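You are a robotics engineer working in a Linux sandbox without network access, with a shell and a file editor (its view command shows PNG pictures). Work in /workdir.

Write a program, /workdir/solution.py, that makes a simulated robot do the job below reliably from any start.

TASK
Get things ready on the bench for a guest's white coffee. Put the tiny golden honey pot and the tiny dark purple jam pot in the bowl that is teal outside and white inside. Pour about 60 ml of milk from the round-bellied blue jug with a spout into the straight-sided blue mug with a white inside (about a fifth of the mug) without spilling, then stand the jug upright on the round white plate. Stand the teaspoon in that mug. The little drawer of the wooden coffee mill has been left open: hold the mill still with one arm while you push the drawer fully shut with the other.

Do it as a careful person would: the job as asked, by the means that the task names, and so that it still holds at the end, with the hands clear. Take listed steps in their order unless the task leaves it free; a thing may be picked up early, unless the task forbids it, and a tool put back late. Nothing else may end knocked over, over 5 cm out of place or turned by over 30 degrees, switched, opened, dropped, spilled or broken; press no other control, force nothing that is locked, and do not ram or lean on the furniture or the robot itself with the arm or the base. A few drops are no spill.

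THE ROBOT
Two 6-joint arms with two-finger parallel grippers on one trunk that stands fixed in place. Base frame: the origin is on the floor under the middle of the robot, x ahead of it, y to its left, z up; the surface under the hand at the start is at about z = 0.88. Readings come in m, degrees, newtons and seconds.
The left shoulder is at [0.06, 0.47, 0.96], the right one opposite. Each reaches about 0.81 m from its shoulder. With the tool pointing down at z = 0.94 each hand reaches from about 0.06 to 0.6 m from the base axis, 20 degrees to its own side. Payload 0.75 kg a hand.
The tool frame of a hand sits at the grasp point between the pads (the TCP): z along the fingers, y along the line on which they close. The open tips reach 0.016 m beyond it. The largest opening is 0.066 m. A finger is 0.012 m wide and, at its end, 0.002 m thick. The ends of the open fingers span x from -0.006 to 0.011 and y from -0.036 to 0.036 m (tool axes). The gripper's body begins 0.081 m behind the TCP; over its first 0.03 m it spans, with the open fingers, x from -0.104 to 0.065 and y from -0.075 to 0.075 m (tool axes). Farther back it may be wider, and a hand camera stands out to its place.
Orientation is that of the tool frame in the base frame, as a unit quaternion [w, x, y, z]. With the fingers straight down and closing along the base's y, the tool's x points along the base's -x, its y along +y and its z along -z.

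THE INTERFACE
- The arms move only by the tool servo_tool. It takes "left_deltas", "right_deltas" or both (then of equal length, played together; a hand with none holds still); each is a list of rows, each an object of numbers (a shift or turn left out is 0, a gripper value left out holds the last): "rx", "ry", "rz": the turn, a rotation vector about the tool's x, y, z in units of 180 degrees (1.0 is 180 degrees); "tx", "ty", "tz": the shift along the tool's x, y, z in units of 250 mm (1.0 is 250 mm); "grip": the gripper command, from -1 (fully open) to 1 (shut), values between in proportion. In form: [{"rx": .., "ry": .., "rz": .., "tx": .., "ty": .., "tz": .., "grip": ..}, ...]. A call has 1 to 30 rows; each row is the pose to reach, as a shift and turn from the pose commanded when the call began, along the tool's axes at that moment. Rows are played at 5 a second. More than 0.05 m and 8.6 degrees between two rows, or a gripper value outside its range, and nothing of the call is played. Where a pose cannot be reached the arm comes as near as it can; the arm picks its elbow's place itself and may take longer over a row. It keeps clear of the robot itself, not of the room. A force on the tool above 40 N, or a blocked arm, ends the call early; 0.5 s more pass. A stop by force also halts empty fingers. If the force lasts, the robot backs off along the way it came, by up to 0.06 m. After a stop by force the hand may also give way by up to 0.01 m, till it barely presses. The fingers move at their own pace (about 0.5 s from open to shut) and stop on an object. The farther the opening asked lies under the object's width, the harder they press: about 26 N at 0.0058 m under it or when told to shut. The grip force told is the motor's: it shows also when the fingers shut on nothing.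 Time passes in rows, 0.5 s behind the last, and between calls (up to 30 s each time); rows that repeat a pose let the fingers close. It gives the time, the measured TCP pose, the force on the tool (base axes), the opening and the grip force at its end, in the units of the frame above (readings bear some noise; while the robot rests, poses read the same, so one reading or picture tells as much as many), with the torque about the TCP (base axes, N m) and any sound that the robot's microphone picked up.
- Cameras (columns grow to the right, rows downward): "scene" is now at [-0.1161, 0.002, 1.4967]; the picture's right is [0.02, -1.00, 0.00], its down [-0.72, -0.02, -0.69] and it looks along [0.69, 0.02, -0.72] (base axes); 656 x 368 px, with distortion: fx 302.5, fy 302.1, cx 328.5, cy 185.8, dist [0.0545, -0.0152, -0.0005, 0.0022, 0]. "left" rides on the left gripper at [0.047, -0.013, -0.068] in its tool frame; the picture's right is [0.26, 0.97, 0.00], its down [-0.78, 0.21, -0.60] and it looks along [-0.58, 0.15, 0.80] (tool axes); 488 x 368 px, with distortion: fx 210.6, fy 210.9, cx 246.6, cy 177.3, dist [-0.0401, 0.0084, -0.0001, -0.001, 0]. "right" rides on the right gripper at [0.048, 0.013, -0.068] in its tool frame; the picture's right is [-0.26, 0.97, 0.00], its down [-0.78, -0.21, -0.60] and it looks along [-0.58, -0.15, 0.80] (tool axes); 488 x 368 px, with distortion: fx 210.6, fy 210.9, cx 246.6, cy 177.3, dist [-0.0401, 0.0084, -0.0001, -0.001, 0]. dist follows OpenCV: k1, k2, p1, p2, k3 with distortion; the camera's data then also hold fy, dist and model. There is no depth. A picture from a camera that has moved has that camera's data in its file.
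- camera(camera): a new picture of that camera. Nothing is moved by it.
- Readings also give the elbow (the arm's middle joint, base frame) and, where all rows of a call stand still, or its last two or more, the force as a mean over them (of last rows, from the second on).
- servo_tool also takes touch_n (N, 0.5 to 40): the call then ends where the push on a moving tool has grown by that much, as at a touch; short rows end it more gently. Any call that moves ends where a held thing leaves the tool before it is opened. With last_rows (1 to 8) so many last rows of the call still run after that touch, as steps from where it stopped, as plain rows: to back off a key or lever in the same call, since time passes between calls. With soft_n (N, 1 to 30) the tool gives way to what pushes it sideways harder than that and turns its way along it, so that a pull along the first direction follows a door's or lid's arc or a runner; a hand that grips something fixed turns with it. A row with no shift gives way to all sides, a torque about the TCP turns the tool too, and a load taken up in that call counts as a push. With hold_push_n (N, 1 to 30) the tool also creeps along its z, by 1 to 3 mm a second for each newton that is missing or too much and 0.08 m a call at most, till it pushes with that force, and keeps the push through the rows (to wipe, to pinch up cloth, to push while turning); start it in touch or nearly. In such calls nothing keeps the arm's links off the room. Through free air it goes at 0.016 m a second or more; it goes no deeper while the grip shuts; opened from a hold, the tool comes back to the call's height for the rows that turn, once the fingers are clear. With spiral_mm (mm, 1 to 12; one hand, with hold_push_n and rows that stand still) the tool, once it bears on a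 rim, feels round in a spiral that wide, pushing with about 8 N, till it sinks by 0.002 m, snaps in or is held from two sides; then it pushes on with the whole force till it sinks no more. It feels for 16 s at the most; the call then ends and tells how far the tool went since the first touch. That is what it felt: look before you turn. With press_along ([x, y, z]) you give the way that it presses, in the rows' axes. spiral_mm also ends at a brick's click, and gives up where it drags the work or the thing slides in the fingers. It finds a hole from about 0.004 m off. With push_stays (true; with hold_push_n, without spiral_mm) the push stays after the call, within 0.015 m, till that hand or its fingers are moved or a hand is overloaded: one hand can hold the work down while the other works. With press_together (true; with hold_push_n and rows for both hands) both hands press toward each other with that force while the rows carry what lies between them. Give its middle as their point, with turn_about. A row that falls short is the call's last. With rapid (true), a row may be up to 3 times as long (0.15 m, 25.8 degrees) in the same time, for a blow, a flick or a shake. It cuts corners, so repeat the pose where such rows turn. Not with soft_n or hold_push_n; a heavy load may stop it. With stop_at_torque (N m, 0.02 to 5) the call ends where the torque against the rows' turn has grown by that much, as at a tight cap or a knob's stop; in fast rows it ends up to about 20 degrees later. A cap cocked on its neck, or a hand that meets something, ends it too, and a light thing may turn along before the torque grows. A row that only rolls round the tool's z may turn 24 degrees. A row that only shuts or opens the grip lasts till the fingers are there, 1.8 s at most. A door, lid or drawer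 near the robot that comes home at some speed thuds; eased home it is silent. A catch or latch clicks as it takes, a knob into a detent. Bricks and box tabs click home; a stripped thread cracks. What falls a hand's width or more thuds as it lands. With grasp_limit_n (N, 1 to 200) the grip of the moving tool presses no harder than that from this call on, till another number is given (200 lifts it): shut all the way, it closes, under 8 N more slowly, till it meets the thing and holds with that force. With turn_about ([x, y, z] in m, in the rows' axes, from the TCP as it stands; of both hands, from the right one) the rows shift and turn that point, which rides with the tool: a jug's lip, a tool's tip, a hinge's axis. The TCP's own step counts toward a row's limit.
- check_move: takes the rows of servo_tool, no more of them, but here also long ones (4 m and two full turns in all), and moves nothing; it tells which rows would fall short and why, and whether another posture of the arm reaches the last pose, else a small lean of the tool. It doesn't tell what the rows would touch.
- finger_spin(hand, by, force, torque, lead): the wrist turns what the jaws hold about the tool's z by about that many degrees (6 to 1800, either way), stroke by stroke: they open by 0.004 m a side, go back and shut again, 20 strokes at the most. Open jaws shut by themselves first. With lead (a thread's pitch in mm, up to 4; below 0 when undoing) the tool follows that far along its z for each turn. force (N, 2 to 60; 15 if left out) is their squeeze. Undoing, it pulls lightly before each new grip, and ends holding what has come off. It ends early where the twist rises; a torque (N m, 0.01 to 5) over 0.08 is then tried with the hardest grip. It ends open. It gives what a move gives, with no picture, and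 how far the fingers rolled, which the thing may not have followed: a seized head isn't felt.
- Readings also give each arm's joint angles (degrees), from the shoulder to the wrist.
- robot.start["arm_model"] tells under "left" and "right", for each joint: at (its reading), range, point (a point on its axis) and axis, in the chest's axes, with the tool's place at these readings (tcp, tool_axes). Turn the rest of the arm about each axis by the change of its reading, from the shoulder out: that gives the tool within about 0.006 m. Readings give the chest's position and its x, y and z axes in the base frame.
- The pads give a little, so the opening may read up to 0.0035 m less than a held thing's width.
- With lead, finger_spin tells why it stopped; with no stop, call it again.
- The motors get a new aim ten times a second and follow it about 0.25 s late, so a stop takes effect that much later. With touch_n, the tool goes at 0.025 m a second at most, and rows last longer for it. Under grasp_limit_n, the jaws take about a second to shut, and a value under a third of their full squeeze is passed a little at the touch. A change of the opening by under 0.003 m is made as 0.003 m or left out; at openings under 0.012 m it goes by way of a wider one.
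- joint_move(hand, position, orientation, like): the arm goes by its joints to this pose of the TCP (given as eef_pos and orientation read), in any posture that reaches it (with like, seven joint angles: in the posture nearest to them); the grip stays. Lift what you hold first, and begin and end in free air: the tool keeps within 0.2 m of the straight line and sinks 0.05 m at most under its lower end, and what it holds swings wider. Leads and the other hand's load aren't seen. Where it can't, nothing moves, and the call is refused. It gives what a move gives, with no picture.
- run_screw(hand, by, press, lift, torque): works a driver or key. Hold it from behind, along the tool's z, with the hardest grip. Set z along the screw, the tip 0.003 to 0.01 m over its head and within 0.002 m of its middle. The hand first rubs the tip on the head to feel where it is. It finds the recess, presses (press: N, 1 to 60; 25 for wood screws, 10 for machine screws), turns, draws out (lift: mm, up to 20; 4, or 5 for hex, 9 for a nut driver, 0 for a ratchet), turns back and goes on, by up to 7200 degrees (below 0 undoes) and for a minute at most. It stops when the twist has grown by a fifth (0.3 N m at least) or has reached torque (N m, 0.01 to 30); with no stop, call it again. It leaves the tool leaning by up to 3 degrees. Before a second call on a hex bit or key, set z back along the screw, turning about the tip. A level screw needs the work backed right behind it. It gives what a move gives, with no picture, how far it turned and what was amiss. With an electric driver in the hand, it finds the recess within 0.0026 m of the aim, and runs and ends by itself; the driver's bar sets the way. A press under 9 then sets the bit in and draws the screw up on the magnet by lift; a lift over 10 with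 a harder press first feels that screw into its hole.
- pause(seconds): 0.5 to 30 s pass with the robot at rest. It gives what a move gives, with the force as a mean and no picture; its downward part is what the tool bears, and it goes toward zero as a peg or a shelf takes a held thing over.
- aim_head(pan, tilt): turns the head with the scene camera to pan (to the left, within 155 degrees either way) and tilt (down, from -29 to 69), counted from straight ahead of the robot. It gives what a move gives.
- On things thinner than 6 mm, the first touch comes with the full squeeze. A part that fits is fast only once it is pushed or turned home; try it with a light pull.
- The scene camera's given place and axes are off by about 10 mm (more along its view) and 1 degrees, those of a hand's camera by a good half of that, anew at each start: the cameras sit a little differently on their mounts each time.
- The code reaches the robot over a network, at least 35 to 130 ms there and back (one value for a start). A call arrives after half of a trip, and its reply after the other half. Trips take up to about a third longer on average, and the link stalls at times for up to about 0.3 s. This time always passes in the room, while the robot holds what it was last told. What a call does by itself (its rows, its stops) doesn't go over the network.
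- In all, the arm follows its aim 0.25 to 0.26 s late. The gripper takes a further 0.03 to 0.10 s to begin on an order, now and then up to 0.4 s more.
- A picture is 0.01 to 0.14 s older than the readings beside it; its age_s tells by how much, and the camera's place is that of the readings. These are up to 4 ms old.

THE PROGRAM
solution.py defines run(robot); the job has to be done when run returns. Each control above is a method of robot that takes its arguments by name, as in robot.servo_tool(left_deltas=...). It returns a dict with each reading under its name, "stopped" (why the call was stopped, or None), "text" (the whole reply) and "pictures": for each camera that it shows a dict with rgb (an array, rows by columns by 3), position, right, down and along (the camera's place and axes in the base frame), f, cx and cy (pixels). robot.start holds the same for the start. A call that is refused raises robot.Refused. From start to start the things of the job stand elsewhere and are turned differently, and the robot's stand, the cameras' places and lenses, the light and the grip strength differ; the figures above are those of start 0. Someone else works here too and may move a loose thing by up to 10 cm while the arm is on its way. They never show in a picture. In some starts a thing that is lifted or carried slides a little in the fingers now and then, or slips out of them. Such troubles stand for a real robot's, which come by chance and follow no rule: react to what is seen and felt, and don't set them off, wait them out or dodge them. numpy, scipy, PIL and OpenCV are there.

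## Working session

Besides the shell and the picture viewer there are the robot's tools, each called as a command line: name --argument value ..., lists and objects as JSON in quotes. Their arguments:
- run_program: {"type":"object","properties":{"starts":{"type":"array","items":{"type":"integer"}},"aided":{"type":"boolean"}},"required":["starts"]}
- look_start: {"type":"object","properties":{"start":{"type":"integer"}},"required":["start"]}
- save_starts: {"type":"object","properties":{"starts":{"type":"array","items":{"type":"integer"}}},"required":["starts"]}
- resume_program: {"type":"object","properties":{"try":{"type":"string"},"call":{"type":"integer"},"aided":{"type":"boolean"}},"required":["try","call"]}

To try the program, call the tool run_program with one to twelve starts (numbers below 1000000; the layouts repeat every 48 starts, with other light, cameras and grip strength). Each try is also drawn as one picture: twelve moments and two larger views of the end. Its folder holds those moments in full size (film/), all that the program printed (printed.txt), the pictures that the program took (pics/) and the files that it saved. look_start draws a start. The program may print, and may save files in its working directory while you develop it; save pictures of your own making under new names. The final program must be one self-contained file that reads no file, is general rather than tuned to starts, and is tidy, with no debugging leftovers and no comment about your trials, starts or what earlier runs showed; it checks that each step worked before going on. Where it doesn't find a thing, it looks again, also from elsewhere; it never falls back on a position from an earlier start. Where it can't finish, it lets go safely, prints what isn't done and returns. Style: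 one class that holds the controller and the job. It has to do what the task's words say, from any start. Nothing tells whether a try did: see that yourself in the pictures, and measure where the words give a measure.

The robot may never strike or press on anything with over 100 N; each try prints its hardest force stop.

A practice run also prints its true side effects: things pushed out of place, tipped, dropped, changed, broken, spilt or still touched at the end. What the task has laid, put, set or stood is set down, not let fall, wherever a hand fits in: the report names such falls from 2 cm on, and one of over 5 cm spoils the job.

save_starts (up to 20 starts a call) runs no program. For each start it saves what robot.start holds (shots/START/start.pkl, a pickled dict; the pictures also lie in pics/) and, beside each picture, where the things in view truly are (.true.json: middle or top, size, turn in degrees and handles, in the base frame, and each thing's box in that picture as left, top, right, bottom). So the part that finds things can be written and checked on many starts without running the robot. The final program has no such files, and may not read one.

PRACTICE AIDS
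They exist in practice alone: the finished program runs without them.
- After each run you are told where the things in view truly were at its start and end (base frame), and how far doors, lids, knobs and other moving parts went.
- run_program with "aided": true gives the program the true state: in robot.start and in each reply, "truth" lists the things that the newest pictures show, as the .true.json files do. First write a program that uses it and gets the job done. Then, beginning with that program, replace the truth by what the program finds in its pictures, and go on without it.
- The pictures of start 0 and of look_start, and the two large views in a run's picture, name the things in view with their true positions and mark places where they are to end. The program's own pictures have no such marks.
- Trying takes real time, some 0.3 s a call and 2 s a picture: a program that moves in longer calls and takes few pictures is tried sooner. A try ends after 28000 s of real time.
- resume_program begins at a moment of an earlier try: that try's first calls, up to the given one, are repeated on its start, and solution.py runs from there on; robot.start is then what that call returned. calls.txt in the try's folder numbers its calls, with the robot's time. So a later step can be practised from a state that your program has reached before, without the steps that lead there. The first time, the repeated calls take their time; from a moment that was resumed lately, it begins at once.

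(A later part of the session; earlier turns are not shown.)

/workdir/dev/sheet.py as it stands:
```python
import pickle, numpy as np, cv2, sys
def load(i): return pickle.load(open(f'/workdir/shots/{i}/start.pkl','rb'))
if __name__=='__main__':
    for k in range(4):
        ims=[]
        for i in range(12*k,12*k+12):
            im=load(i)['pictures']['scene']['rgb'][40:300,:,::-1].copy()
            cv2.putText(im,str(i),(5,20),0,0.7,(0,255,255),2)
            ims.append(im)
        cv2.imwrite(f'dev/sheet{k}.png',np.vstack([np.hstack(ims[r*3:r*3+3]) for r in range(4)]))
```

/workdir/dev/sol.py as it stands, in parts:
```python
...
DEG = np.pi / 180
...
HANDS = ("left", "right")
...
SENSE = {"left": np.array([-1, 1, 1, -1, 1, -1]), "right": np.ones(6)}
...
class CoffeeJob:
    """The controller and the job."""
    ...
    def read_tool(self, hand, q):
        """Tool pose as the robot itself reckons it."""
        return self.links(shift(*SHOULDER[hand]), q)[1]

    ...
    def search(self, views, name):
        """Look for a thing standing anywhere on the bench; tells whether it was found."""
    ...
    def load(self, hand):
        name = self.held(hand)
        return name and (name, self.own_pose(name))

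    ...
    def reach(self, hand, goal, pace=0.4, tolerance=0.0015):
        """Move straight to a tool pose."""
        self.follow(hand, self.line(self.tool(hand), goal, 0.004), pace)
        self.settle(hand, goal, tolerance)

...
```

run_program --starts '[13,1,35,18]' --aided true

```text
start 13: the program crashed; ended at 113 s after 130 calls; force stops 0; side effects: none; picture: runs/012_start13/film.png
truly, at the start (base frame, m): small honey pot middle [0.295, 0.121, 0.9], turned 99.0 degrees; bowl top [0.332, 0.336, 0.887], turned 47.0 degrees; small jam pot middle [0.397, 0.126, 0.9], turned -152.0 degrees; milk jug middle [0.261, -0.048, 0.93], turned -94.0 degrees; blue mug middle [0.385, -0.238, 0.924], turned -178.0 degrees; plate top [0.36, -0.41, 0.885], turned 0.0 degrees; coffee mill middle [0.516, -0.028, 0.978], turned -159.0 degrees; coffee mill drawer middle [0.491, 0.038, 0.921], slid to 0.06 (shut 0.0, open 0.075); teaspoon middle [0.27, -0.25, 0.887], turned -90.0 degrees; coffee mill crank middle [0.46, -0.05, 1.101], turned to 0.0 degrees (shut 0.0, open 360.0); teal breakfast bowl middle [0.332, 0.336, 0.911], turned 47.0 degrees; egg middle [0.529, 0.452, 0.91], turned 161.0 degrees; egg middle [0.544, 0.494, 0.91], turned 95.0 degrees; egg middle [0.545, 0.535, 0.91], turned 57.0 degrees; lettuce leaf middle [0.527, -0.228, 0.894], turned -92.0 degrees; plate middle [0.36, -0.41, 0.891], turned 0.0 degrees
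truly, at the end (base frame, m): small honey pot middle [0.295, 0.121, 0.9], turned 99.0 degrees; bowl top [0.332, 0.336, 0.887], turned 47.0 degrees; small jam pot middle [0.397, 0.126, 0.9], turned -152.0 degrees; milk jug middle [0.294, -0.071, 0.93], turned -39.0 degrees; blue mug middle [0.385, -0.238, 0.924], turned -178.0 degrees; plate top [0.36, -0.41, 0.885], turned 0.0 degrees; coffee mill middle [0.516, -0.028, 0.978], turned -159.0 degrees; coffee mill drawer middle [0.491, 0.038, 0.921], slid to 0.06 (shut 0.0, open 0.075); teaspoon middle [0.27, -0.25, 0.887], turned -90.0 degrees; mug top [0.404, -0.237, 0.886], turned -178.0 degrees; coffee mill crank middle [0.46, -0.05, 1.101], turned to 0.0 degrees (shut 0.0, open 360.0); teal breakfast bowl middle [0.332, 0.336, 0.911], turned 47.0 degrees; lettuce leaf middle [0.527, -0.228, 0.894], turned -92.0 degrees; orange half middle [0.53, 0.303, 0.912], turned 58.0 degrees; egg middle [0.529, 0.452, 0.91], turned 161.0 degrees; orange half middle [0.531, 0.138, 0.912], turned 8.0 degrees
truly, parts that move: coffee mill drawer slides from 0 (shut) to 75 (open) mm: 60 at the start, 60 to 60 on the way, 60 at the end; coffee mill crank turns from 0 (shut) to 360 (open) degrees: 0 at the start, 0 to 0 on the way, 0 at the end
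Traceback (most recent call last):
  File "solution.py", line 1251, in run
    take((G,) + min(good)[1], True); self.lift("right", 0.04); self.loosen("jug", 3, (4, 4, 4)); keep("lifted", ["right"])
    ~~~~^^^^^^^^^^^^^^^^^^^^^^^^^^^
  File "solution.py", line 1224, in take
    if gaps.max() < -0.001: raise Trouble("no room")
                            ^^^^^^^^^^^^^^^^^^^^^^^^
<run_path>.Trouble: no room

start 1: the program ran to its end; ended at 61 s after 71 calls; force stops 0; side effects: none; picture: runs/012_start1/film.png
truly, at the start (base frame, m): small honey pot middle [0.358, 0.284, 0.9], turned -17.0 degrees; bowl top [0.404, 0.412, 0.887], turned -100.0 degrees; small jam pot middle [0.409, 0.148, 0.9], turned 147.0 degrees; milk jug middle [0.317, 0.026, 0.93], turned -170.0 degrees; blue mug middle [0.434, -0.085, 0.924], turned 179.0 degrees; plate top [0.391, -0.314, 0.885], turned -86.0 degrees; coffee mill middle [0.581, 0.107, 0.978], turned -64.0 degrees; coffee mill drawer middle [0.518, 0.075, 0.921], slid to 0.06 (shut 0.0, open 0.075); teaspoon middle [0.338, -0.11, 0.887], turned -92.0 degrees; mug top [0.453, -0.085, 0.886], turned 179.0 degrees; plate middle [0.391, -0.314, 0.891], turned -86.0 degrees; coffee mill crank middle [0.608, 0.053, 1.101], turned to 0.0 degrees (shut 0.0, open 360.0); teal breakfast bowl middle [0.404, 0.412, 0.911], turned -100.0 degrees; lettuce leaf middle [0.579, -0.263, 0.893], turned -90.0 degrees; orange half middle [0.581, 0.288, 0.912], turned 8.0 degrees
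truly, at the end (base frame, m): small honey pot middle [0.358, 0.284, 0.9], turned -17.0 degrees; bowl top [0.404, 0.412, 0.887], turned -100.0 degrees; small jam pot middle [0.409, 0.148, 0.9], turned 147.0 degrees; milk jug middle [0.315, 0.045, 0.93], turned 160.0 degrees; blue mug middle [0.434, -0.085, 0.924], turned 179.0 degrees; plate top [0.391, -0.314, 0.885], turned -86.0 degrees; coffee mill middle [0.581, 0.107, 0.978], turned -64.0 degrees; coffee mill drawer middle [0.518, 0.075, 0.921], slid to 0.06 (shut 0.0, open 0.075); teaspoon middle [0.338, -0.11, 0.887], turned -92.0 degrees; mug top [0.453, -0.085, 0.886], turned 179.0 degrees; lettuce leaf middle [0.577, -0.078, 0.894], turned -92.0 degrees; teal breakfast bowl middle [0.404, 0.412, 0.911], turned -100.0 degrees; coffee mill crank middle [0.608, 0.053, 1.101], turned to 0.0 degrees (shut 0.0, open 360.0); lettuce leaf middle [0.578, -0.17, 0.894], turned -89.0 degrees; lettuce leaf middle [0.652, -0.078, 0.892], turned -82.0 degrees; plate middle [0.391, -0.314, 0.891], turned -86.0 degrees
truly, parts that move: coffee mill drawer slides from 0 (shut) to 75 (open) mm: 60 at the start, 60 to 60 on the way, 60 at the end; coffee mill crank turns from 0 (shut) to 360 (open) degrees: 0 at the start, 0 to 0 on the way, 0 at the end

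start 35: the program ran to its end; ended at 184 s after 183 calls; force stops 0; side effects: none; picture: runs/012_start35/film.png
truly, at the start (base frame, m): small honey pot middle [0.288, 0.202, 0.9], turned -91.0 degrees; bowl top [0.408, 0.495, 0.887], turned 79.0 degrees; small jam pot middle [0.398, 0.285, 0.9], turned -171.0 degrees; milk jug middle [0.316, 0.061, 0.93], turned -96.0 degrees; blue mug middle [0.436, -0.124, 0.924], turned 62.0 degrees; plate top [0.394, -0.38, 0.885], turned -85.0 degrees; coffee mill middle [0.548, 0.113, 0.978], turned -117.0 degrees; coffee mill drawer middle [0.485, 0.145, 0.921], slid to 0.06 (shut 0.0, open 0.075); teaspoon middle [0.32, -0.1, 0.887], turned -90.0 degrees; mug top [0.427, -0.14, 0.886], turned 62.0 degrees; coffee mill crank middle [0.521, 0.059, 1.101], turned to 0.0 degrees (shut 0.0, open 360.0); plate middle [0.394, -0.38, 0.891], turned -85.0 degrees; lettuce leaf middle [0.579, -0.263, 0.893], turned -90.0 degrees; orange half middle [0.581, 0.288, 0.912], turned 8.0 degrees
truly, at the end (base frame, m): small honey pot middle [0.288, 0.202, 0.9], turned -91.0 degrees; bowl top [0.408, 0.495, 0.887], turned 79.0 degrees; small jam pot middle [0.398, 0.285, 0.9], turned -171.0 degrees; milk jug middle [0.39, -0.394, 0.935], turned -116.0 degrees; blue mug middle [0.436, -0.124, 0.924], turned 62.0 degrees; plate top [0.394, -0.38, 0.885], turned -85.0 degrees; coffee mill middle [0.548, 0.113, 0.978], turned -117.0 degrees; coffee mill drawer middle [0.485, 0.145, 0.921], slid to 0.06 (shut 0.0, open 0.075); teaspoon middle [0.32, -0.1, 0.887], turned -90.0 degrees; plate middle [0.394, -0.38, 0.891], turned -85.0 degrees; lettuce leaf middle [0.579, -0.263, 0.893], turned -90.0 degrees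; teal breakfast bowl middle [0.408, 0.495, 0.911], turned 79.0 degrees; lettuce leaf middle [0.578, -0.17, 0.894], turned -89.0 degrees; lettuce leaf middle [0.652, -0.261, 0.893], turned -82.0 degrees; tray of washed lettuce middle [0.615, -0.17, 0.892], turned -90.0 degrees; coffee mill crank middle [0.521, 0.059, 1.101], turned to 0.0 degrees (shut 0.0, open 360.0)
truly, parts that move: coffee mill drawer slides from 0 (shut) to 75 (open) mm: 60 at the start, 60 to 60 on the way, 60 at the end; coffee mill crank turns from 0 (shut) to 360 (open) degrees: 0 at the start, 0 to 0 on the way, 0 at the end

start 18: the program ran to its end; ended at 72 s after 85 calls; force stops 0; side effects: none; picture: runs/012_start18/film.png
truly, at the start (base frame, m): small honey pot middle [0.474, 0.229, 0.9], turned 9.0 degrees; bowl top [0.474, 0.438, 0.887], turned -56.0 degrees; small jam pot middle [0.549, 0.229, 0.9], turned -43.0 degrees; milk jug middle [0.447, 0.028, 0.93], turned 178.0 degrees; blue mug middle [0.511, -0.08, 0.924], turned 180.0 degrees; plate top [0.489, -0.301, 0.885], turned 4.0 degrees; coffee mill middle [0.6, 0.11, 0.978], turned -90.0 degrees; coffee mill drawer middle [0.529, 0.11, 0.921], slid to 0.06 (shut 0.0, open 0.075); teaspoon middle [0.42, -0.1, 0.887], turned -90.0 degrees; coffee mill crank middle [0.6, 0.05, 1.101], turned to 0.0 degrees (shut 0.0, open 360.0); plate middle [0.489, -0.301, 0.891], turned 4.0 degrees
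truly, at the end (base frame, m): small honey pot middle [0.474, 0.229, 0.9], turned 9.0 degrees; bowl top [0.474, 0.438, 0.887], turned -56.0 degrees; small jam pot middle [0.549, 0.229, 0.9], turned -43.0 degrees; milk jug middle [0.448, 0.037, 0.93], turned 153.0 degrees; blue mug middle [0.511, -0.08, 0.924], turned 180.0 degrees; plate top [0.489, -0.301, 0.885], turned 4.0 degrees; coffee mill middle [0.6, 0.11, 0.978], turned -90.0 degrees; coffee mill drawer middle [0.549, 0.11, 0.921], slid to 0.0406 (shut 0.0, open 0.075); teaspoon middle [0.42, -0.1, 0.887], turned -90.0 degrees; mug top [0.53, -0.08, 0.886], turned 180.0 degrees; coffee mill crank middle [0.6, 0.05, 1.101], turned to 0.0 degrees (shut 0.0, open 360.0); lettuce leaf middle [0.677, -0.078, 0.894], turned -92.0 degrees; lettuce leaf middle [0.678, -0.17, 0.894], turned -89.0 degrees; teal breakfast bowl middle [0.474, 0.438, 0.911], turned -56.0 degrees; plate middle [0.489, -0.301, 0.891], turned 4.0 degrees; lettuce leaf middle [0.752, -0.078, 0.892], turned -82.0 degrees
truly, parts that move: coffee mill drawer slides from 0 (shut) to 75 (open) mm: 60 at the start, 40.6 to 60 on the way, 40.6 at the end; coffee mill crank turns from 0 (shut) to 360 (open) degrees: 0 at the start, 0 to 0 on the way, 0 at the end
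```

```bash
cd /workdir; for s in 13 1 35 18; do echo == $s; grep "^RES\|TROUBLE\|^azim\|milk line" runs/012_start$s/log.txt | grep -v released | cut -c1-110; done
```

```text
== 13
RES gripped G (45, 63, 20) 1 0.0152 22.7 ([0.265, -0.052, 0.931], -89.0, 2)
RES lifted 0.0106 ([0.269, -0.052, 0.94], -94.0, 17)
RES gripped G (35, 62, 22) 1 0.0198 22.8 ([0.275, -0.061, 0.932], -84.0, 3)
RES lifted 0.0125 ([0.275, -0.059, 0.939], -83.0, 14)
RES gripped G (55, 64, 18) 1 0.0116 23.3 ([0.284, -0.062, 0.93], -72.0, 0)
RES lifted 0.0099 ([0.277, -0.066, 0.935], -67.0, 8)
RES waited 0.0096 ([0.277, -0.066, 0.951], -66.0, 8)
RES gripped G (40, 63, 12) 1 0.0122 23.4 ([0.284, -0.065, 0.93], -52.0, 1)
RES lifted 0.0073 ([0.288, -0.065, 0.935], -50.0, 7)
TROUBLE the right arm was stopped: stopped in row 2 (right hand): the held thing left the tool; the commanded 
RES gripped N (20, 80, 4) 9 0.0591 22.7 ([0.294, -0.067, 0.93], -40.0, 0)
RES lifted 0.0594 ([0.294, -0.068, 0.941], -40.0, 1)
RES waited 0.0594 ([0.294, -0.068, 0.957], -40.0, 1)
RES gripped N (40, 80, 4) 9 0.0601 23.0 ([0.295, -0.07, 0.93], -39.0, 0)
RES lifted 0.0597 ([0.293, -0.07, 0.937], -40.0, 1)
RES waited 0.0597 ([0.294, -0.069, 0.956], -40.0, 1)
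== 1
TROUBLE the right arm was stopped: stopped in row 1 (right hand): the held thing left the tool; the commanded 
TROUBLE the jug is not between the fingers
TROUBLE the jug is not between the fingers
TROUBLE the jug is not between the fingers
TROUBLE the jug is not where it was
TROUBLE the jug is not where it was
== 35
RES gripped G (45, 63, 20) 1 0.0174 20.1 ([0.322, 0.059, 0.93], -86.0, 0)
RES lifted 0.0113 ([0.322, 0.061, 0.939], -87.0, 15)
RES gripped G (35, 62, 22) 1 0.0208 19.9 ([0.331, 0.055, 0.931], -87.0, 4)
RES lifted 0.0136 ([0.333, 0.052, 0.937], -88.0, 12)
RES gripped G (55, 64, 18) 1 0.0104 20.3 ([0.33, 0.054, 0.931], -87.0, 2)
RES lifted 0.0096 ([0.318, 0.049, 0.936], -76.0, 11)
RES waited 0.0092 ([0.318, 0.05, 0.955], -76.0, 11)
RES gripped G (40, 63, 12) 1 0.0091 20.4 ([0.324, 0.05, 0.931], -53.0, 1)
RES lifted 0.0085 ([0.325, 0.051, 0.935], -56.0, 8)
RES waited 0.0083 ([0.328, 0.046, 0.942], -54.0, 20)
RES gripped N (20, 80, 4) 12 0.0597 20.1 ([0.332, 0.049, 0.93], -57.0, 0)
RES lifted 0.0597 ([0.332, 0.049, 0.939], -57.0, 1)
RES waited 0.0597 ([0.331, 0.05, 0.954], -57.0, 1)
RES gripped N (40, 80, 4) 10 0.0598 19.4 ([0.33, 0.047, 0.93], -57.0, 1)
RES lifted 0.0597 ([0.329, 0.044, 0.937], -57.0, 1)
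RES waited 0.0597 ([0.331, 0.045, 0.958], -57.0, 0)
RES gripped G (55, 64, 18) 1 0.0122 19.7 ([0.334, 0.048, 0.93], -53.0, 0)
RES lifted right 1.9 0.0093 ([0.326, 0.039, 0.951], -44.0, 12)
azimuth 270.0 [[ 0.002 -1.    -1.    -1.    -1.    -1.    -1.    -1.    -1.    -1.    -1.    -1.    -1.    -1.
RES empty left 10.3 0.0093 ([0.417, -0.26, 0.965], -78.0, 11)
 t=139.8 milk line 20.0 0.013 lowest 0.0145
RES t40 left 39.2 0.0092 ([0.428, -0.23, 1.012], -74.0, 39)
 t=146.7 milk line 43.5 0.008 lowest 0.013000000000000001
RES milk None
RES t45 left 45.1 0.0092 ([0.431, -0.223, 1.02], -79.0, 45)
 t=151.1 milk line 43.5 0.009 lowest 0.0135
RES milk None
RES t50 left 49.2 0.0092 ([0.426, -0.221, 1.018], -84.0, 49)
 t=155.0 milk line 43.5 0.01 lowest 0.0135
RES milk None
RES t55 left 55.5 0.0092 ([0.428, -0.221, 1.022], -85.0, 55)
 t=158.8 milk line 14.5 0.026 lowest 0.0135
RES milk None
RES t60 left 60.1 0.0092 ([0.427, -0.217, 1.022], -87.0, 60)
 t=162.6 milk line 16.5 0.085 lowest 0.0135
RES milk 36.57864711521146
RES t64 left 63.9 0.0091 ([0.426, -0.216, 1.027], -89.0, 63)
 t=166.3 milk line 22.0 0.14 lowest 0.0135
RES milk 55.738890842226986
RES t0 left 0.5 0.0091 ([0.423, -0.257, 0.973], -89.0, 1)
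 t=170.2 milk line 23.0 0.112 lowest 0.014
RES milk 59.22257151986617
RES end right 0.2 0.0361 ([0.39, -0.394, 0.935], -116.0, 0)
== 18
TROUBLE the jug is not between the fingers
TROUBLE the jug is not between the fingers
TROUBLE the jug is not where it was
TROUBLE the jug is not between the fingers
TROUBLE no room
RES gripped N (40, 80, 4) 18 0.0595 32.9 ([0.45, 0.038, 0.93], 153.0, 0)
RES lifted 0.0595 ([0.447, 0.035, 0.934], 154.0, 1)
RES waited 0.0595 ([0.446, 0.035, 0.95], 154.0, 1)
```

```bash
cd /workdir/dev
python3 - <<'E'
import pickle,numpy as np
R=[]
for s in (13,37):
    log,shots=pickle.load(open(f'../runs/006_start{s}/log.pkl','rb'))
    for h,r,dq,c in shots:
        R.append((r[h+'_joint angles'][3],np.linalg.norm(r[h+'_ft_force'])))
R=np.array(sorted(R)); print(R[:25].round().T)
E
sed -n 1,12p ../runs/012_start35/calls.txt | cut -c1-300; cat ../runs/0{08,09,10,11,12}*/log.txt | grep -o "p=.*F=\[[^]]*\]" | python3 -c "
import sys,re,numpy as np
L=[]
for l in sys.stdin:
    p=eval(re.search(r'p=(\[.*?\])',l).group(1)); F=eval(re.search(r'F=(\[.*?\])',l).group(1)); L.append((round(float(np.linalg.norm(F)),1),p,F))
for x in sorted(L)[::-1][:14]: print(x)
"
```

```text
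1 2.3 s joint_move
2 3.6 s joint_move
3 4.7 s aim_head
4 4.8 s camera
5 4.8 s camera
6 4.9 s camera
7 12.5 s servo_tool
8 12.5 s camera
9 13.4 s servo_tool
10 14.1 s servo_tool
11 14.9 s servo_tool
12 15.7 s servo_tool
(38.7, [0.4234, -0.132, 1.0173], [37.5, -3.9, 8.9])
(38.0, [0.3221, 0.1325, 1.0092], [16.6, 33.3, 7.8])
(37.9, [0.4272, -0.2041, 1.0179], [20.5, -26.1, 18.3])
(36.9, [0.423, -0.1324, 1.0171], [35.5, -8.4, 5.5])
(36.8, [0.3192, 0.0216, 0.9584], [17.1, 32.1, 5.8])
(36.7, [0.3247, 0.0586, 1.0002], [-17.0, -29.5, -13.7])
(36.3, [0.3665, 0.0842, 1.0023], [-14.3, -31.3, -11.6])
(36.1, [0.3199, 0.0194, 0.9551], [17.8, 30.9, 5.5])
(35.7, [0.3177, 0.1075, 1.0465], [16.7, 30.3, 9.0])
(35.6, [0.3247, 0.0581, 0.9846], [-17.9, -27.9, -13.0])
(35.6, [0.3198, 0.1248, 1.0074], [-16.1, -29.5, -11.7])
(35.4, [0.425, -0.1339, 1.0206], [-3.3, -34.7, -6.2])
(34.7, [0.3185, 0.0204, 0.9316], [17.3, 29.8, 4.2])
(34.7, [0.3178, 0.0199, 0.9299], [16.6, 30.4, 2.5])Traceback (most recent call last):
  File "<stdin>", line 6, in <module>
TypeError: unsupported operand type(s) for +: 'NoneType' and 'str'
```

```bash
cd /workdir/dev; cat > t_f.py <<'E'
import pickle,sol
from sol import *
from sheet import load
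J=CoffeeJob(Record(start=load(0)))
def jac(h,q):
    T=J.read_tool(h,q); M=[]
    for i in range(6):
        d=J.read_tool(h,q+np.eye(6)[i]*1e-6); w=d[:3,:3]@T[:3,:3].T; M.append(np.r_[(d-T)[:3,3],w[2,1],w[0,2],w[1,0]]/1e-6)
    return np.array(M).T
if __name__=='__main__':
  R=[]
  for s in (13,37):
    log,shots=pickle.load(open(f'../runs/006_start{s}/log.pkl','rb'))
    for e in log:
        r=[x for x in e if isinstance(x,dict) and 'left_ft_force' in x]
        if not r: continue
        r=r[0]
        for h in HANDS:
            q=np.delete(r[h+'_joint angles'],2)*DEG*SENSE[h]; W=np.r_[r[h+'_ft_force'],r[h+'_wrist_torque']]
            R.append(np.r_[q/DEG,np.linalg.norm(W[:3]),jac(h,q).T@W])
  R=np.array(R); print(len(R)); print(np.percentile(np.abs(R[:,7:]),[50,75,90,99],axis=0).round(2))
  R=R[np.argsort(-R[:,6])]; _,i=np.unique(R[:,:6].round(),axis=0,return_index=True); print(R[sorted(i)][:14].round(1))
  print(R[np.argsort(R[:,2])][::6][:10].round(1))
E
python3 t_f.py
```

```text
0Traceback (most recent call last):
  File "/workdir/dev/t_f.py", line 21, in <module>
    R=np.array(R); print(len(R)); print(np.percentile(np.abs(R[:,7:]),[50,75,90,99],axis=0).round(2))
                                                             ~^^^^^^
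IndexError: too many indices for array: array is 1-dimensional, but 2 were indexed
```

```bash
cd /workdir; ls; ls dev dev/src; wc dev/src/*; cat dev/src/a_head.py dev/src/b_state.py
```

```text
dev
pics
runs
shots
solution.py
start0
dev:
boxcal.py
boxcal2.py
build.py
col0.py
col1.pkl
col1.py
crops.py
dbg.py
err.py
fake.py
fing.py
fit1.py
fit2.pkl
fit2.py
fric.py
kin.py
m.py
ov_001_left.jpg
ov_002_right.jpg
ov_003_scene.jpg
ov_004_left.jpg
ov_005_right.jpg
ov_006_scene.jpg
ov_007_left.jpg
ov_008_right.jpg
ov_009_scene.jpg
ov_010_left.jpg
ov_011_right.jpg
poses.pkl
rec.py
shapes0.py
sheet.py
sheet0.png
sheet1.png
sheet2.png
sheet3.png
sol.py
sp2.png
sp30.png
src
t_f.py
t_find.py
t_h.py
t_jug.py
t_level.py
t_look.py
t_p.py
tf.txt
v.png
v1.png
vis.py
x_g.py
x_gather.py
x_handle.py
x_handle2.py
x_pour.py

dev/src:
a_head.py
b_state.py
c_vision.py
d_motion.py
e_handling.py
f_job.py
  203  1334  9072 dev/src/a_head.py
  123   704  5863 dev/src/b_state.py
  446  3055 26371 dev/src/c_vision.py
  240  1552 13887 dev/src/d_motion.py
   98   545  5174 dev/src/e_handling.py
   50   410  3306 dev/src/f_job.py
 1160  7600 63673 total
"""Get the bench ready for a guest's white coffee with a two-armed robot.

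Every thing of the job is a small 3-D model. Its outline is fitted to the pictures, and one
Kalman filter holds the things' poses together with the errors of the cameras and the arms.
Grasps and paths are chosen by inverse kinematics and a clearance check on those models.
Lengths are in metres and angles in radians unless a name or a comment says otherwise.
"""
from itertools import product
from types import SimpleNamespace as Record

import cv2
import numpy as np
from scipy.sparse.csgraph import dijkstra
from scipy.spatial.transform import Rotation

MM = 0.001
DEG = np.pi / 180
BENCH = 0.88
HANDS = ("left", "right")

# The arms. Joint angles are kept in the right arm's sense of turning.
SHOULDER = {"left": np.array([0.06, 0.47, 0.96]), "right": np.array([0.06, -0.47, 0.96])}
SENSE = {"left": np.array([-1, 1, 1, -1, 1, -1]), "right": np.ones(6)}
UPPER_ARM, ELBOW_SET, FOREARM, HAND = 0.30585, 11.23 * DEG, 0.3, 0.2
JOINT_LOW = np.array([-170, -100, 18, -168, 12, -171]) * DEG
JOINT_HIGH = np.array([170, 67, 172, 168, 123, 171]) * DEG
OPEN = 0.066
PAD = np.array([0.0025, 0.0, 0.0])
CAMERA_MOUNT = {"left": np.array([0.047, -0.013, -0.068]), "right": np.array([0.048, 0.013, -0.068])}

# Balls (x, y, z, radius in mm, tool frame) that cover a finger from its pad, and the hand.
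FINGER_BALLS = np.array([[2.5, 1, 11, 5], [2.5, 3, 1, 7], [2, 6, -14, 10], [2, 10, -34, 15],
                         [0, 13, -60, 22]]) * MM
HAND_BALLS = np.array([[0, y, -103, 27] for y in (-52, -26, 0, 26, 52)]
                      + [[47, 0, -76, 26], [42, 0, -102, 24], [-82, 0, -108, 30], [-45, 0, -110, 22],
                         [0, 0, -140, 38], [0, 0, -172, 36], [0, 0, -200, 42]]) * MM

# Outer radius over height (mm) of the round things.
JUG_WALL = [(25, 0), (30, 8), (33.4, 20), (36.7, 33), (36.5, 46), (33.2, 60), (30.6, 70),
            (28.8, 80), (29.6, 90), (30.6, 100)]
JUG_LIP = np.array([-0.039, 0.0, 0.1])
MUG_RADIUS, MUG_FLOOR, MUG_RIM = 0.0333, 0.006, 0.088
HOPPER_RADIUS, HOPPER_RIM = 0.053, 0.165
DRAWER_FRONT = 0.058
MILK_ML = 60


class Trouble(Exception):
    """A step cannot go on as it was planned."""


def ramp(x, zero, one):
    return np.clip((x - zero) / (one - zero), 0, 1)


def shift(x=0.0, y=0.0, z=0.0):
    """Pose (or array of poses) that only shifts."""
    x, y, z = np.broadcast_arrays(x, y, z)
    pose = np.tile(np.eye(4), x.shape + (1, 1))
    pose[..., 0, 3], pose[..., 1, 3], pose[..., 2, 3] = x, y, z
    return pose


def turn(axis, angle):
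    """Pose (or array of poses) that only turns, about "x", "y" or "z"."""
    i, j = {"x": (1, 2), "y": (2, 0), "z": (0, 1)}[axis]
    pose = np.tile(np.eye(4), np.shape(angle) + (1, 1))
    pose[..., i, i] = pose[..., j, j] = np.cos(angle)
    pose[..., j, i] = np.sin(angle)
    pose[..., i, j] = -np.sin(angle)
    return pose


def nudge(vector):
    """Pose from a shift and a rotation vector."""
    pose = np.eye(4)
    pose[:3, :3] = cv2.Rodrigues(np.array(vector[3:6], float))[0]
    pose[:3, 3] = vector[:3]
    return pose


def pointing(heading, lean, roll=0.0):
    """Tool that leans from straight down toward a heading; it closes level at roll 0 and pi."""
    return turn("z", heading) @ turn("y", np.pi - np.asarray(lean)) @ turn("z", roll)


def moved(pose, points):
    return points @ np.swapaxes(pose[..., :3, :3], -1, -2) + pose[..., None, :3, 3]


def heading_of(pose):
    return np.arctan2(pose[..., 1, 0] - pose[..., 0, 1], pose[..., 0, 0] + pose[..., 1, 1])


def apart(a, b):
    """Distance and angle between poses."""
    cosine = (np.einsum("...ij,...ij->...", a[..., :3, :3], b[..., :3, :3]) - 1) / 2
    return np.linalg.norm(a[..., :3, 3] - b[..., :3, 3], axis=-1), np.arccos(np.clip(cosine, -1, 1))


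def grid(*axes):
    """All combinations of the axes' values, as one flat array for each axis."""
    return np.array(list(product(*axes)), float).T


def ring(radius, z, count=32):
    angle = np.arange(count) * 2 * np.pi / count
    return np.c_[radius * np.cos(angle), radius * np.sin(angle), np.full(count, z)]


def lathe(colour, rings):
    return [(colour, np.r_[low, high]) for low, high in zip(rings, rings[1:])]


def block(colour, xs, ys, zs):
    return [(colour, np.array(list(product(xs, ys, zs)), float))]


def tube(colour, path, radius):
    ball = np.r_[ring(0.7, -0.7, 8), ring(1, 0, 8), ring(0.7, 0.7, 8), [[0, 0, 1], [0, 0, -1]]]
    return lathe(colour, [ball * radius + point for point in path])


def thing_models():
    """The things of the job, in mm, with their feet at z = 0.

    pieces: convex, coloured point sets in drawing order ("any" hides and has no colour).
    solids: upright rounded boxes (x, y, half x, half y, rounding, bottom, top, wall if hollow).
    balls: balls (x, y, z, radius) that cover the thing while it is carried.
    blob: colour, height and radius of the patch by which the thing is first spotted.
    turns: how many headings to try; a handle, the spoon's bowl and the crank point along x.
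    """
    def rings(wall):
        return [ring(*point) for point in wall]

    def pot(colour):
        return Record(
            pieces=lathe(colour, rings([(18.1, 1), (19.6, 32)]))
            + lathe("any", rings([(20.5, 32), (20.5, 40.5)])) + [("white", ring(19.3, 41))],
            solids=[(0, 0, 0, 0, 21, 0, 41)], balls=[(0, 0, 14, 23), (0, 0, 28, 23)],
            blob=("white", 41, 19), turns=1)

    jug = rings(JUG_WALL)
    for points in jug:
        side = np.arctan2(points[:, 1], -points[:, 0])
        points[:, 0] -= 8.5 * np.exp(-(side / 0.33) ** 2) * ramp(points[:, 2], 70, 100) ** 2
    jug_handle = [(26, 0, 87), (52, 0, 89), (68, 0, 79), (71.4, 0, 62), (59.4, 0, 41.5), (35.5, 0, 24)]
    mug_handle = [(38, 0, 73), (60, 0, 72), (68.3, 0, 64), (69, 0, 36.5), (61, 0, 25), (40, 0, 18)]
    drawer_handle = [(-20, -60, 50), (-20, -80, 50), (-13, -88, 50), (13, -88, 50), (20, -80, 50),
                     (20, -60, 50)]
    models = {
        "plate": Record(
            pieces=[("white", ring(110.2, 18, 48))],
            solids=[(0, 0, 0, 0, 110, 0, 22)], blob=("white", 18, 110), turns=1),
        "bowl": Record(
            pieces=lathe("teal", rings([(30, 0), (49, 12), (59, 28), (66.7, 45), (72, 62)]))
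            + [("white", ring(69.5, 62))],
            solids=[(0, 0, 0, 0, 73, 40, 63, 11), (0, 0, 0, 0, 66, 22, 40, 15), (0, 0, 0, 0, 55, 0, 22, 13)],
            blob=("white", 62, 70), turns=1),
        "mug": Record(
            pieces=tube("blue", mug_handle, (4.6, 5.5, 4.6))
            + lathe("blue", rings([(34, 0), (37.6, 6), (38.6, 87.5)])) + [("white", ring(35.2, 87.5))],
            solids=[(0, 0, 0, 0, 39, 0, 88, 4), (55, 0, 15, 0, 6, 14, 78)],
            blob=("white", 88, 35), turns=24),
        "jug": Record(
            pieces=tube("blue", jug_handle, (3.8, 6.5, 3.8)) + lathe("blue", jug)
            + [("any", ring(25, 100))],
            solids=[(0, 0, 0, 0, 37, 0, 64), (-4, 0, 4, 0, 31, 64, 100), (50, 0, 19, 0, 7, 20, 94)],
            balls=[(0, 0, 21, 33), (0, 0, 40, 37), (0, 0, 62, 32), (0, 0, 85, 33), (56, 0, 74, 21), (50, 0, 44, 20)],
            blob=("blue", 55, 45), turns=24),
        "mill": Record(
            pieces=block("wood", (-74, 74), (-74, 74), (0, 10))
            + block("wood", (-59.3, 59.3), (-59.3, 59.3), (10, 99))
            + block("wood", (-66.5, 66.5), (-66.5, 66.5), (99, 108.3))
            + lathe("gold", rings([(16, 112), (42.7, 129), (53.5, 165)]))
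            + tube("any", [(0, 60, 110), (0, 60, 180), (0, 0, 188), (0, 0, 198), (85, 0, 198)], 7)
            + tube("any", [(85, 0, 210), (85, 0, 238)], 13),
            solids=[(0, 0, 75, 75, 0, 0, 11), (0, 0, 60, 60, 0, 0, 99), (0, 0, 67, 67, 0, 99, 109),
                    (0, 60, 0, 0, 7, 109, 190), (0, 30, 0, 30, 7, 178, 194), (0, 0, 0, 0, 9, 109, 206),
                    (42, 0, 42, 0, 8, 191, 205), (85, 0, 0, 0, 14, 200, 255),
                    (0, 0, 0, 0, 54, 125, 165)],
            blob=("wood", 60, 80), turns=24),
        "drawer": Record(
            pieces=block("wood", (-43.9, 43.9), (-57.5, 0), (21.7, 72.3))
            + tube("gold", drawer_handle, 4),
            solids=[(0, -29, 44, 29, 0, 21, 73), (0, -75, 21, 14, 4, 45, 55)], blob=None, turns=1),
        "honey": pot("gold"),
        "jam": pot("purple"),
        "spoon": Record(
            pieces=[("steel", np.array([[-116.4, -4.4, 3], [-116.4, 4.4, 3], [-22, -2.1, 13], [-22, 2.1, 13]])),
                    ("steel", ring(1, 10.4) * (22.7, 14, 1))],
            solids=[(-46, 0, 58, 0, 13, 0, 14)],
            balls=[(7, 0, 8, 16), (-8, 0, 8, 15)] + [(x, 0, 8, 8) for x in range(-30, -115, -14)],
            blob=("steel", 10, 16), turns=48),
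    }
    for name, model in models.items():
        model.sure = 0.3
        model.pieces = [(colour, points * MM) for colour, points in model.pieces]
        model.solids = np.array([(solid + (0,))[:8] for solid in model.solids]) * MM
        model.balls = np.array(getattr(model, "balls", [])) * MM
    return models


class CoffeeJob:
    """The controller and the job."""

    def __init__(self, robot):
        self.robot = robot
        self.now = robot.start
        self.random = np.random.default_rng(0)
        self.things = thing_models()
        self.clutter = None
        self.bench_colour = {}
        self.last_view = {}
        self.uncalibrated = set(HANDS)
        self.doubted = set()
        self.command = {}
        self.opening = {hand: OPEN for hand in HANDS}
        self.rising = {hand: np.ones(6, bool) for hand in HANDS}
        self.trim = {hand: np.zeros((2, 6)) for hand in HANDS}

        def spread(shift_mm, turn_deg):
            return np.r_[np.broadcast_to(shift_mm, 3) * MM, np.broadcast_to(turn_deg, 3) * DEG]

        blocks = {"scene": spread((6, 6, 12), 0.8)}
        for hand in HANDS:
            blocks[hand] = spread((4.5, 4.5, 7), 0.5)
            blocks[hand + " base"] = spread(2.5, 0.5)
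            blocks[hand + " joints"] = np.array([0.8, 0.7, 0.8, 2.5, 1.8, 1.5]) * DEG
        for name, thing in self.things.items():
            blocks[name] = spread(1, 1)
            thing.pose, thing.holder = None, None
        self.slot = {name: np.arange(6 * i, 6 * i + 6) for i, name in enumerate(blocks)}
        self.state = np.zeros(6 * len(blocks))
        self.covariance = np.diag(np.concatenate(list(blocks.values())) ** 2)

    # ------------------------------------------------------------------ kinematics and state

    def joints(self, hand):
        return np.delete(self.now[hand + "_joint angles"], 2) * DEG * SENSE[hand]

    def width(self, hand):
        return self.now[hand + "_width"]

    @staticmethod
    def links(base, q):
        """Elbow frame and tool pose of an arm that stands on a base pose."""
        elbow = base @ turn("z", q[..., 0]) @ turn("y", q[..., 1] + ELBOW_SET) @ shift(z=UPPER_ARM)
        elbow = elbow @ turn("y", q[..., 2] - ELBOW_SET)
        wrist = elbow @ shift(z=FOREARM) @ turn("z", q[..., 3]) @ turn("y", q[..., 4])
        return elbow, wrist @ turn("z", q[..., 5]) @ shift(z=HAND)

    def read_tool(self, hand, q):
        """Tool pose as the robot itself reckons it."""
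        return self.links(shift(*SHOULDER[hand]), q)[1]

    def base(self, hand):
        return shift(*SHOULDER[hand]) @ nudge(self.state[self.slot[hand + " base"]])

    def tool(self, hand, q=None):
        """True tool pose at the joint readings q, by the calibration so far."""
        q = self.joints(hand) if q is None else q
        return self.links(self.base(hand), q + self.state[self.slot[hand + " joints"]])[1]

    def solve(self, hand, poses):
        """Joint readings that give true tool poses; NaN where the arm doesn't reach."""
        local = np.linalg.inv(self.base(hand)) @ poses
        x, y, z = np.moveaxis((local @ shift(z=-HAND))[..., :3, 3], -1, 0)
        square = x * x + y * y + z * z
        bend = np.arccos(np.clip((square - UPPER_ARM ** 2 - FOREARM ** 2) / (2 * UPPER_ARM * FOREARM), -1, 1))
        lift = np.arctan2(np.hypot(x, y), z) - np.arctan2(FOREARM * np.sin(bend), UPPER_ARM + FOREARM * np.cos(bend))
        waist = np.arctan2(y, x)
        wrist = turn("y", -lift - bend) @ turn("z", -waist) @ local
        q = np.stack([waist, lift - ELBOW_SET, bend + ELBOW_SET,
                      np.arctan2(wrist[..., 1, 2], wrist[..., 0, 2]),
                      np.arccos(np.clip(wrist[..., 2, 2], -1, 1)),
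                      np.arctan2(wrist[..., 2, 1], -wrist[..., 2, 0])], -1)
        q = q - self.state[self.slot[hand + " joints"]]
        return np.where(((q > JOINT_LOW) & (q < JOINT_HIGH)).all(-1, keepdims=True), q, np.nan)

    def known(self):
        return [name for name, thing in self.things.items()
                if thing.pose is not None and self.things.get(thing.holder, thing).pose is not None]

    def own_pose(self, name):
        """A thing's pose in the frame of what holds it: the room, a hand or the mill."""
        return self.things[name].pose @ nudge(self.state[self.slot[name]])

    def pose(self, name):
        holder = self.things[name].holder
        if holder is None:
            return self.own_pose(name)
        return (self.tool(holder) if holder in HANDS else self.pose(holder)) @ self.own_pose(name)

    def held(self, hand):
        return next((name for name in self.known() if self.things[name].holder == hand), None)

    def assume(self, name, pose, shift_mm, turn_deg, holder=None):
        """Start a thing's estimate anew, with these spreads along and about its own axes."""
        self.things[name].pose, self.things[name].holder = pose, holder
        slot = self.slot[name]
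        self.state[slot] = self.covariance[slot] = self.covariance[:, slot] = 0
        self.loosen(name, shift_mm, turn_deg)

    def loosen(self, name, shift_mm, turn_deg):
        spread = np.r_[np.broadcast_to(shift_mm, 3) * MM, np.broadcast_to(turn_deg, 3) * DEG]
        self.covariance[self.slot[name], self.slot[name]] += spread ** 2 + 1e-12

    def sensitivity(self, pose_of, names):
        """How a pose shifts and turns in the room with the named blocks of the state."""
        back = np.linalg.inv(pose_of())
        result = np.zeros((6, len(self.state)))
        for i in np.concatenate([self.slot[name] for name in names]):
            self.state[i] += 1e-6
            step = pose_of() @ back
            self.state[i] -= 1e-6
            result[:, i] = np.r_[step[:3, 3], step[2, 1], step[0, 2], step[1, 0]] / 1e-6
        return result

    def blocks_of(self, name):
        """The blocks of the state on which the pose of a camera or a thing depends."""
        holder = name if name in HANDS else self.things[name].holder if name in self.things else None
        if holder in HANDS:
            return [name, holder + " base", holder + " joints"]
        return [name] if holder is None else [name, holder]
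```

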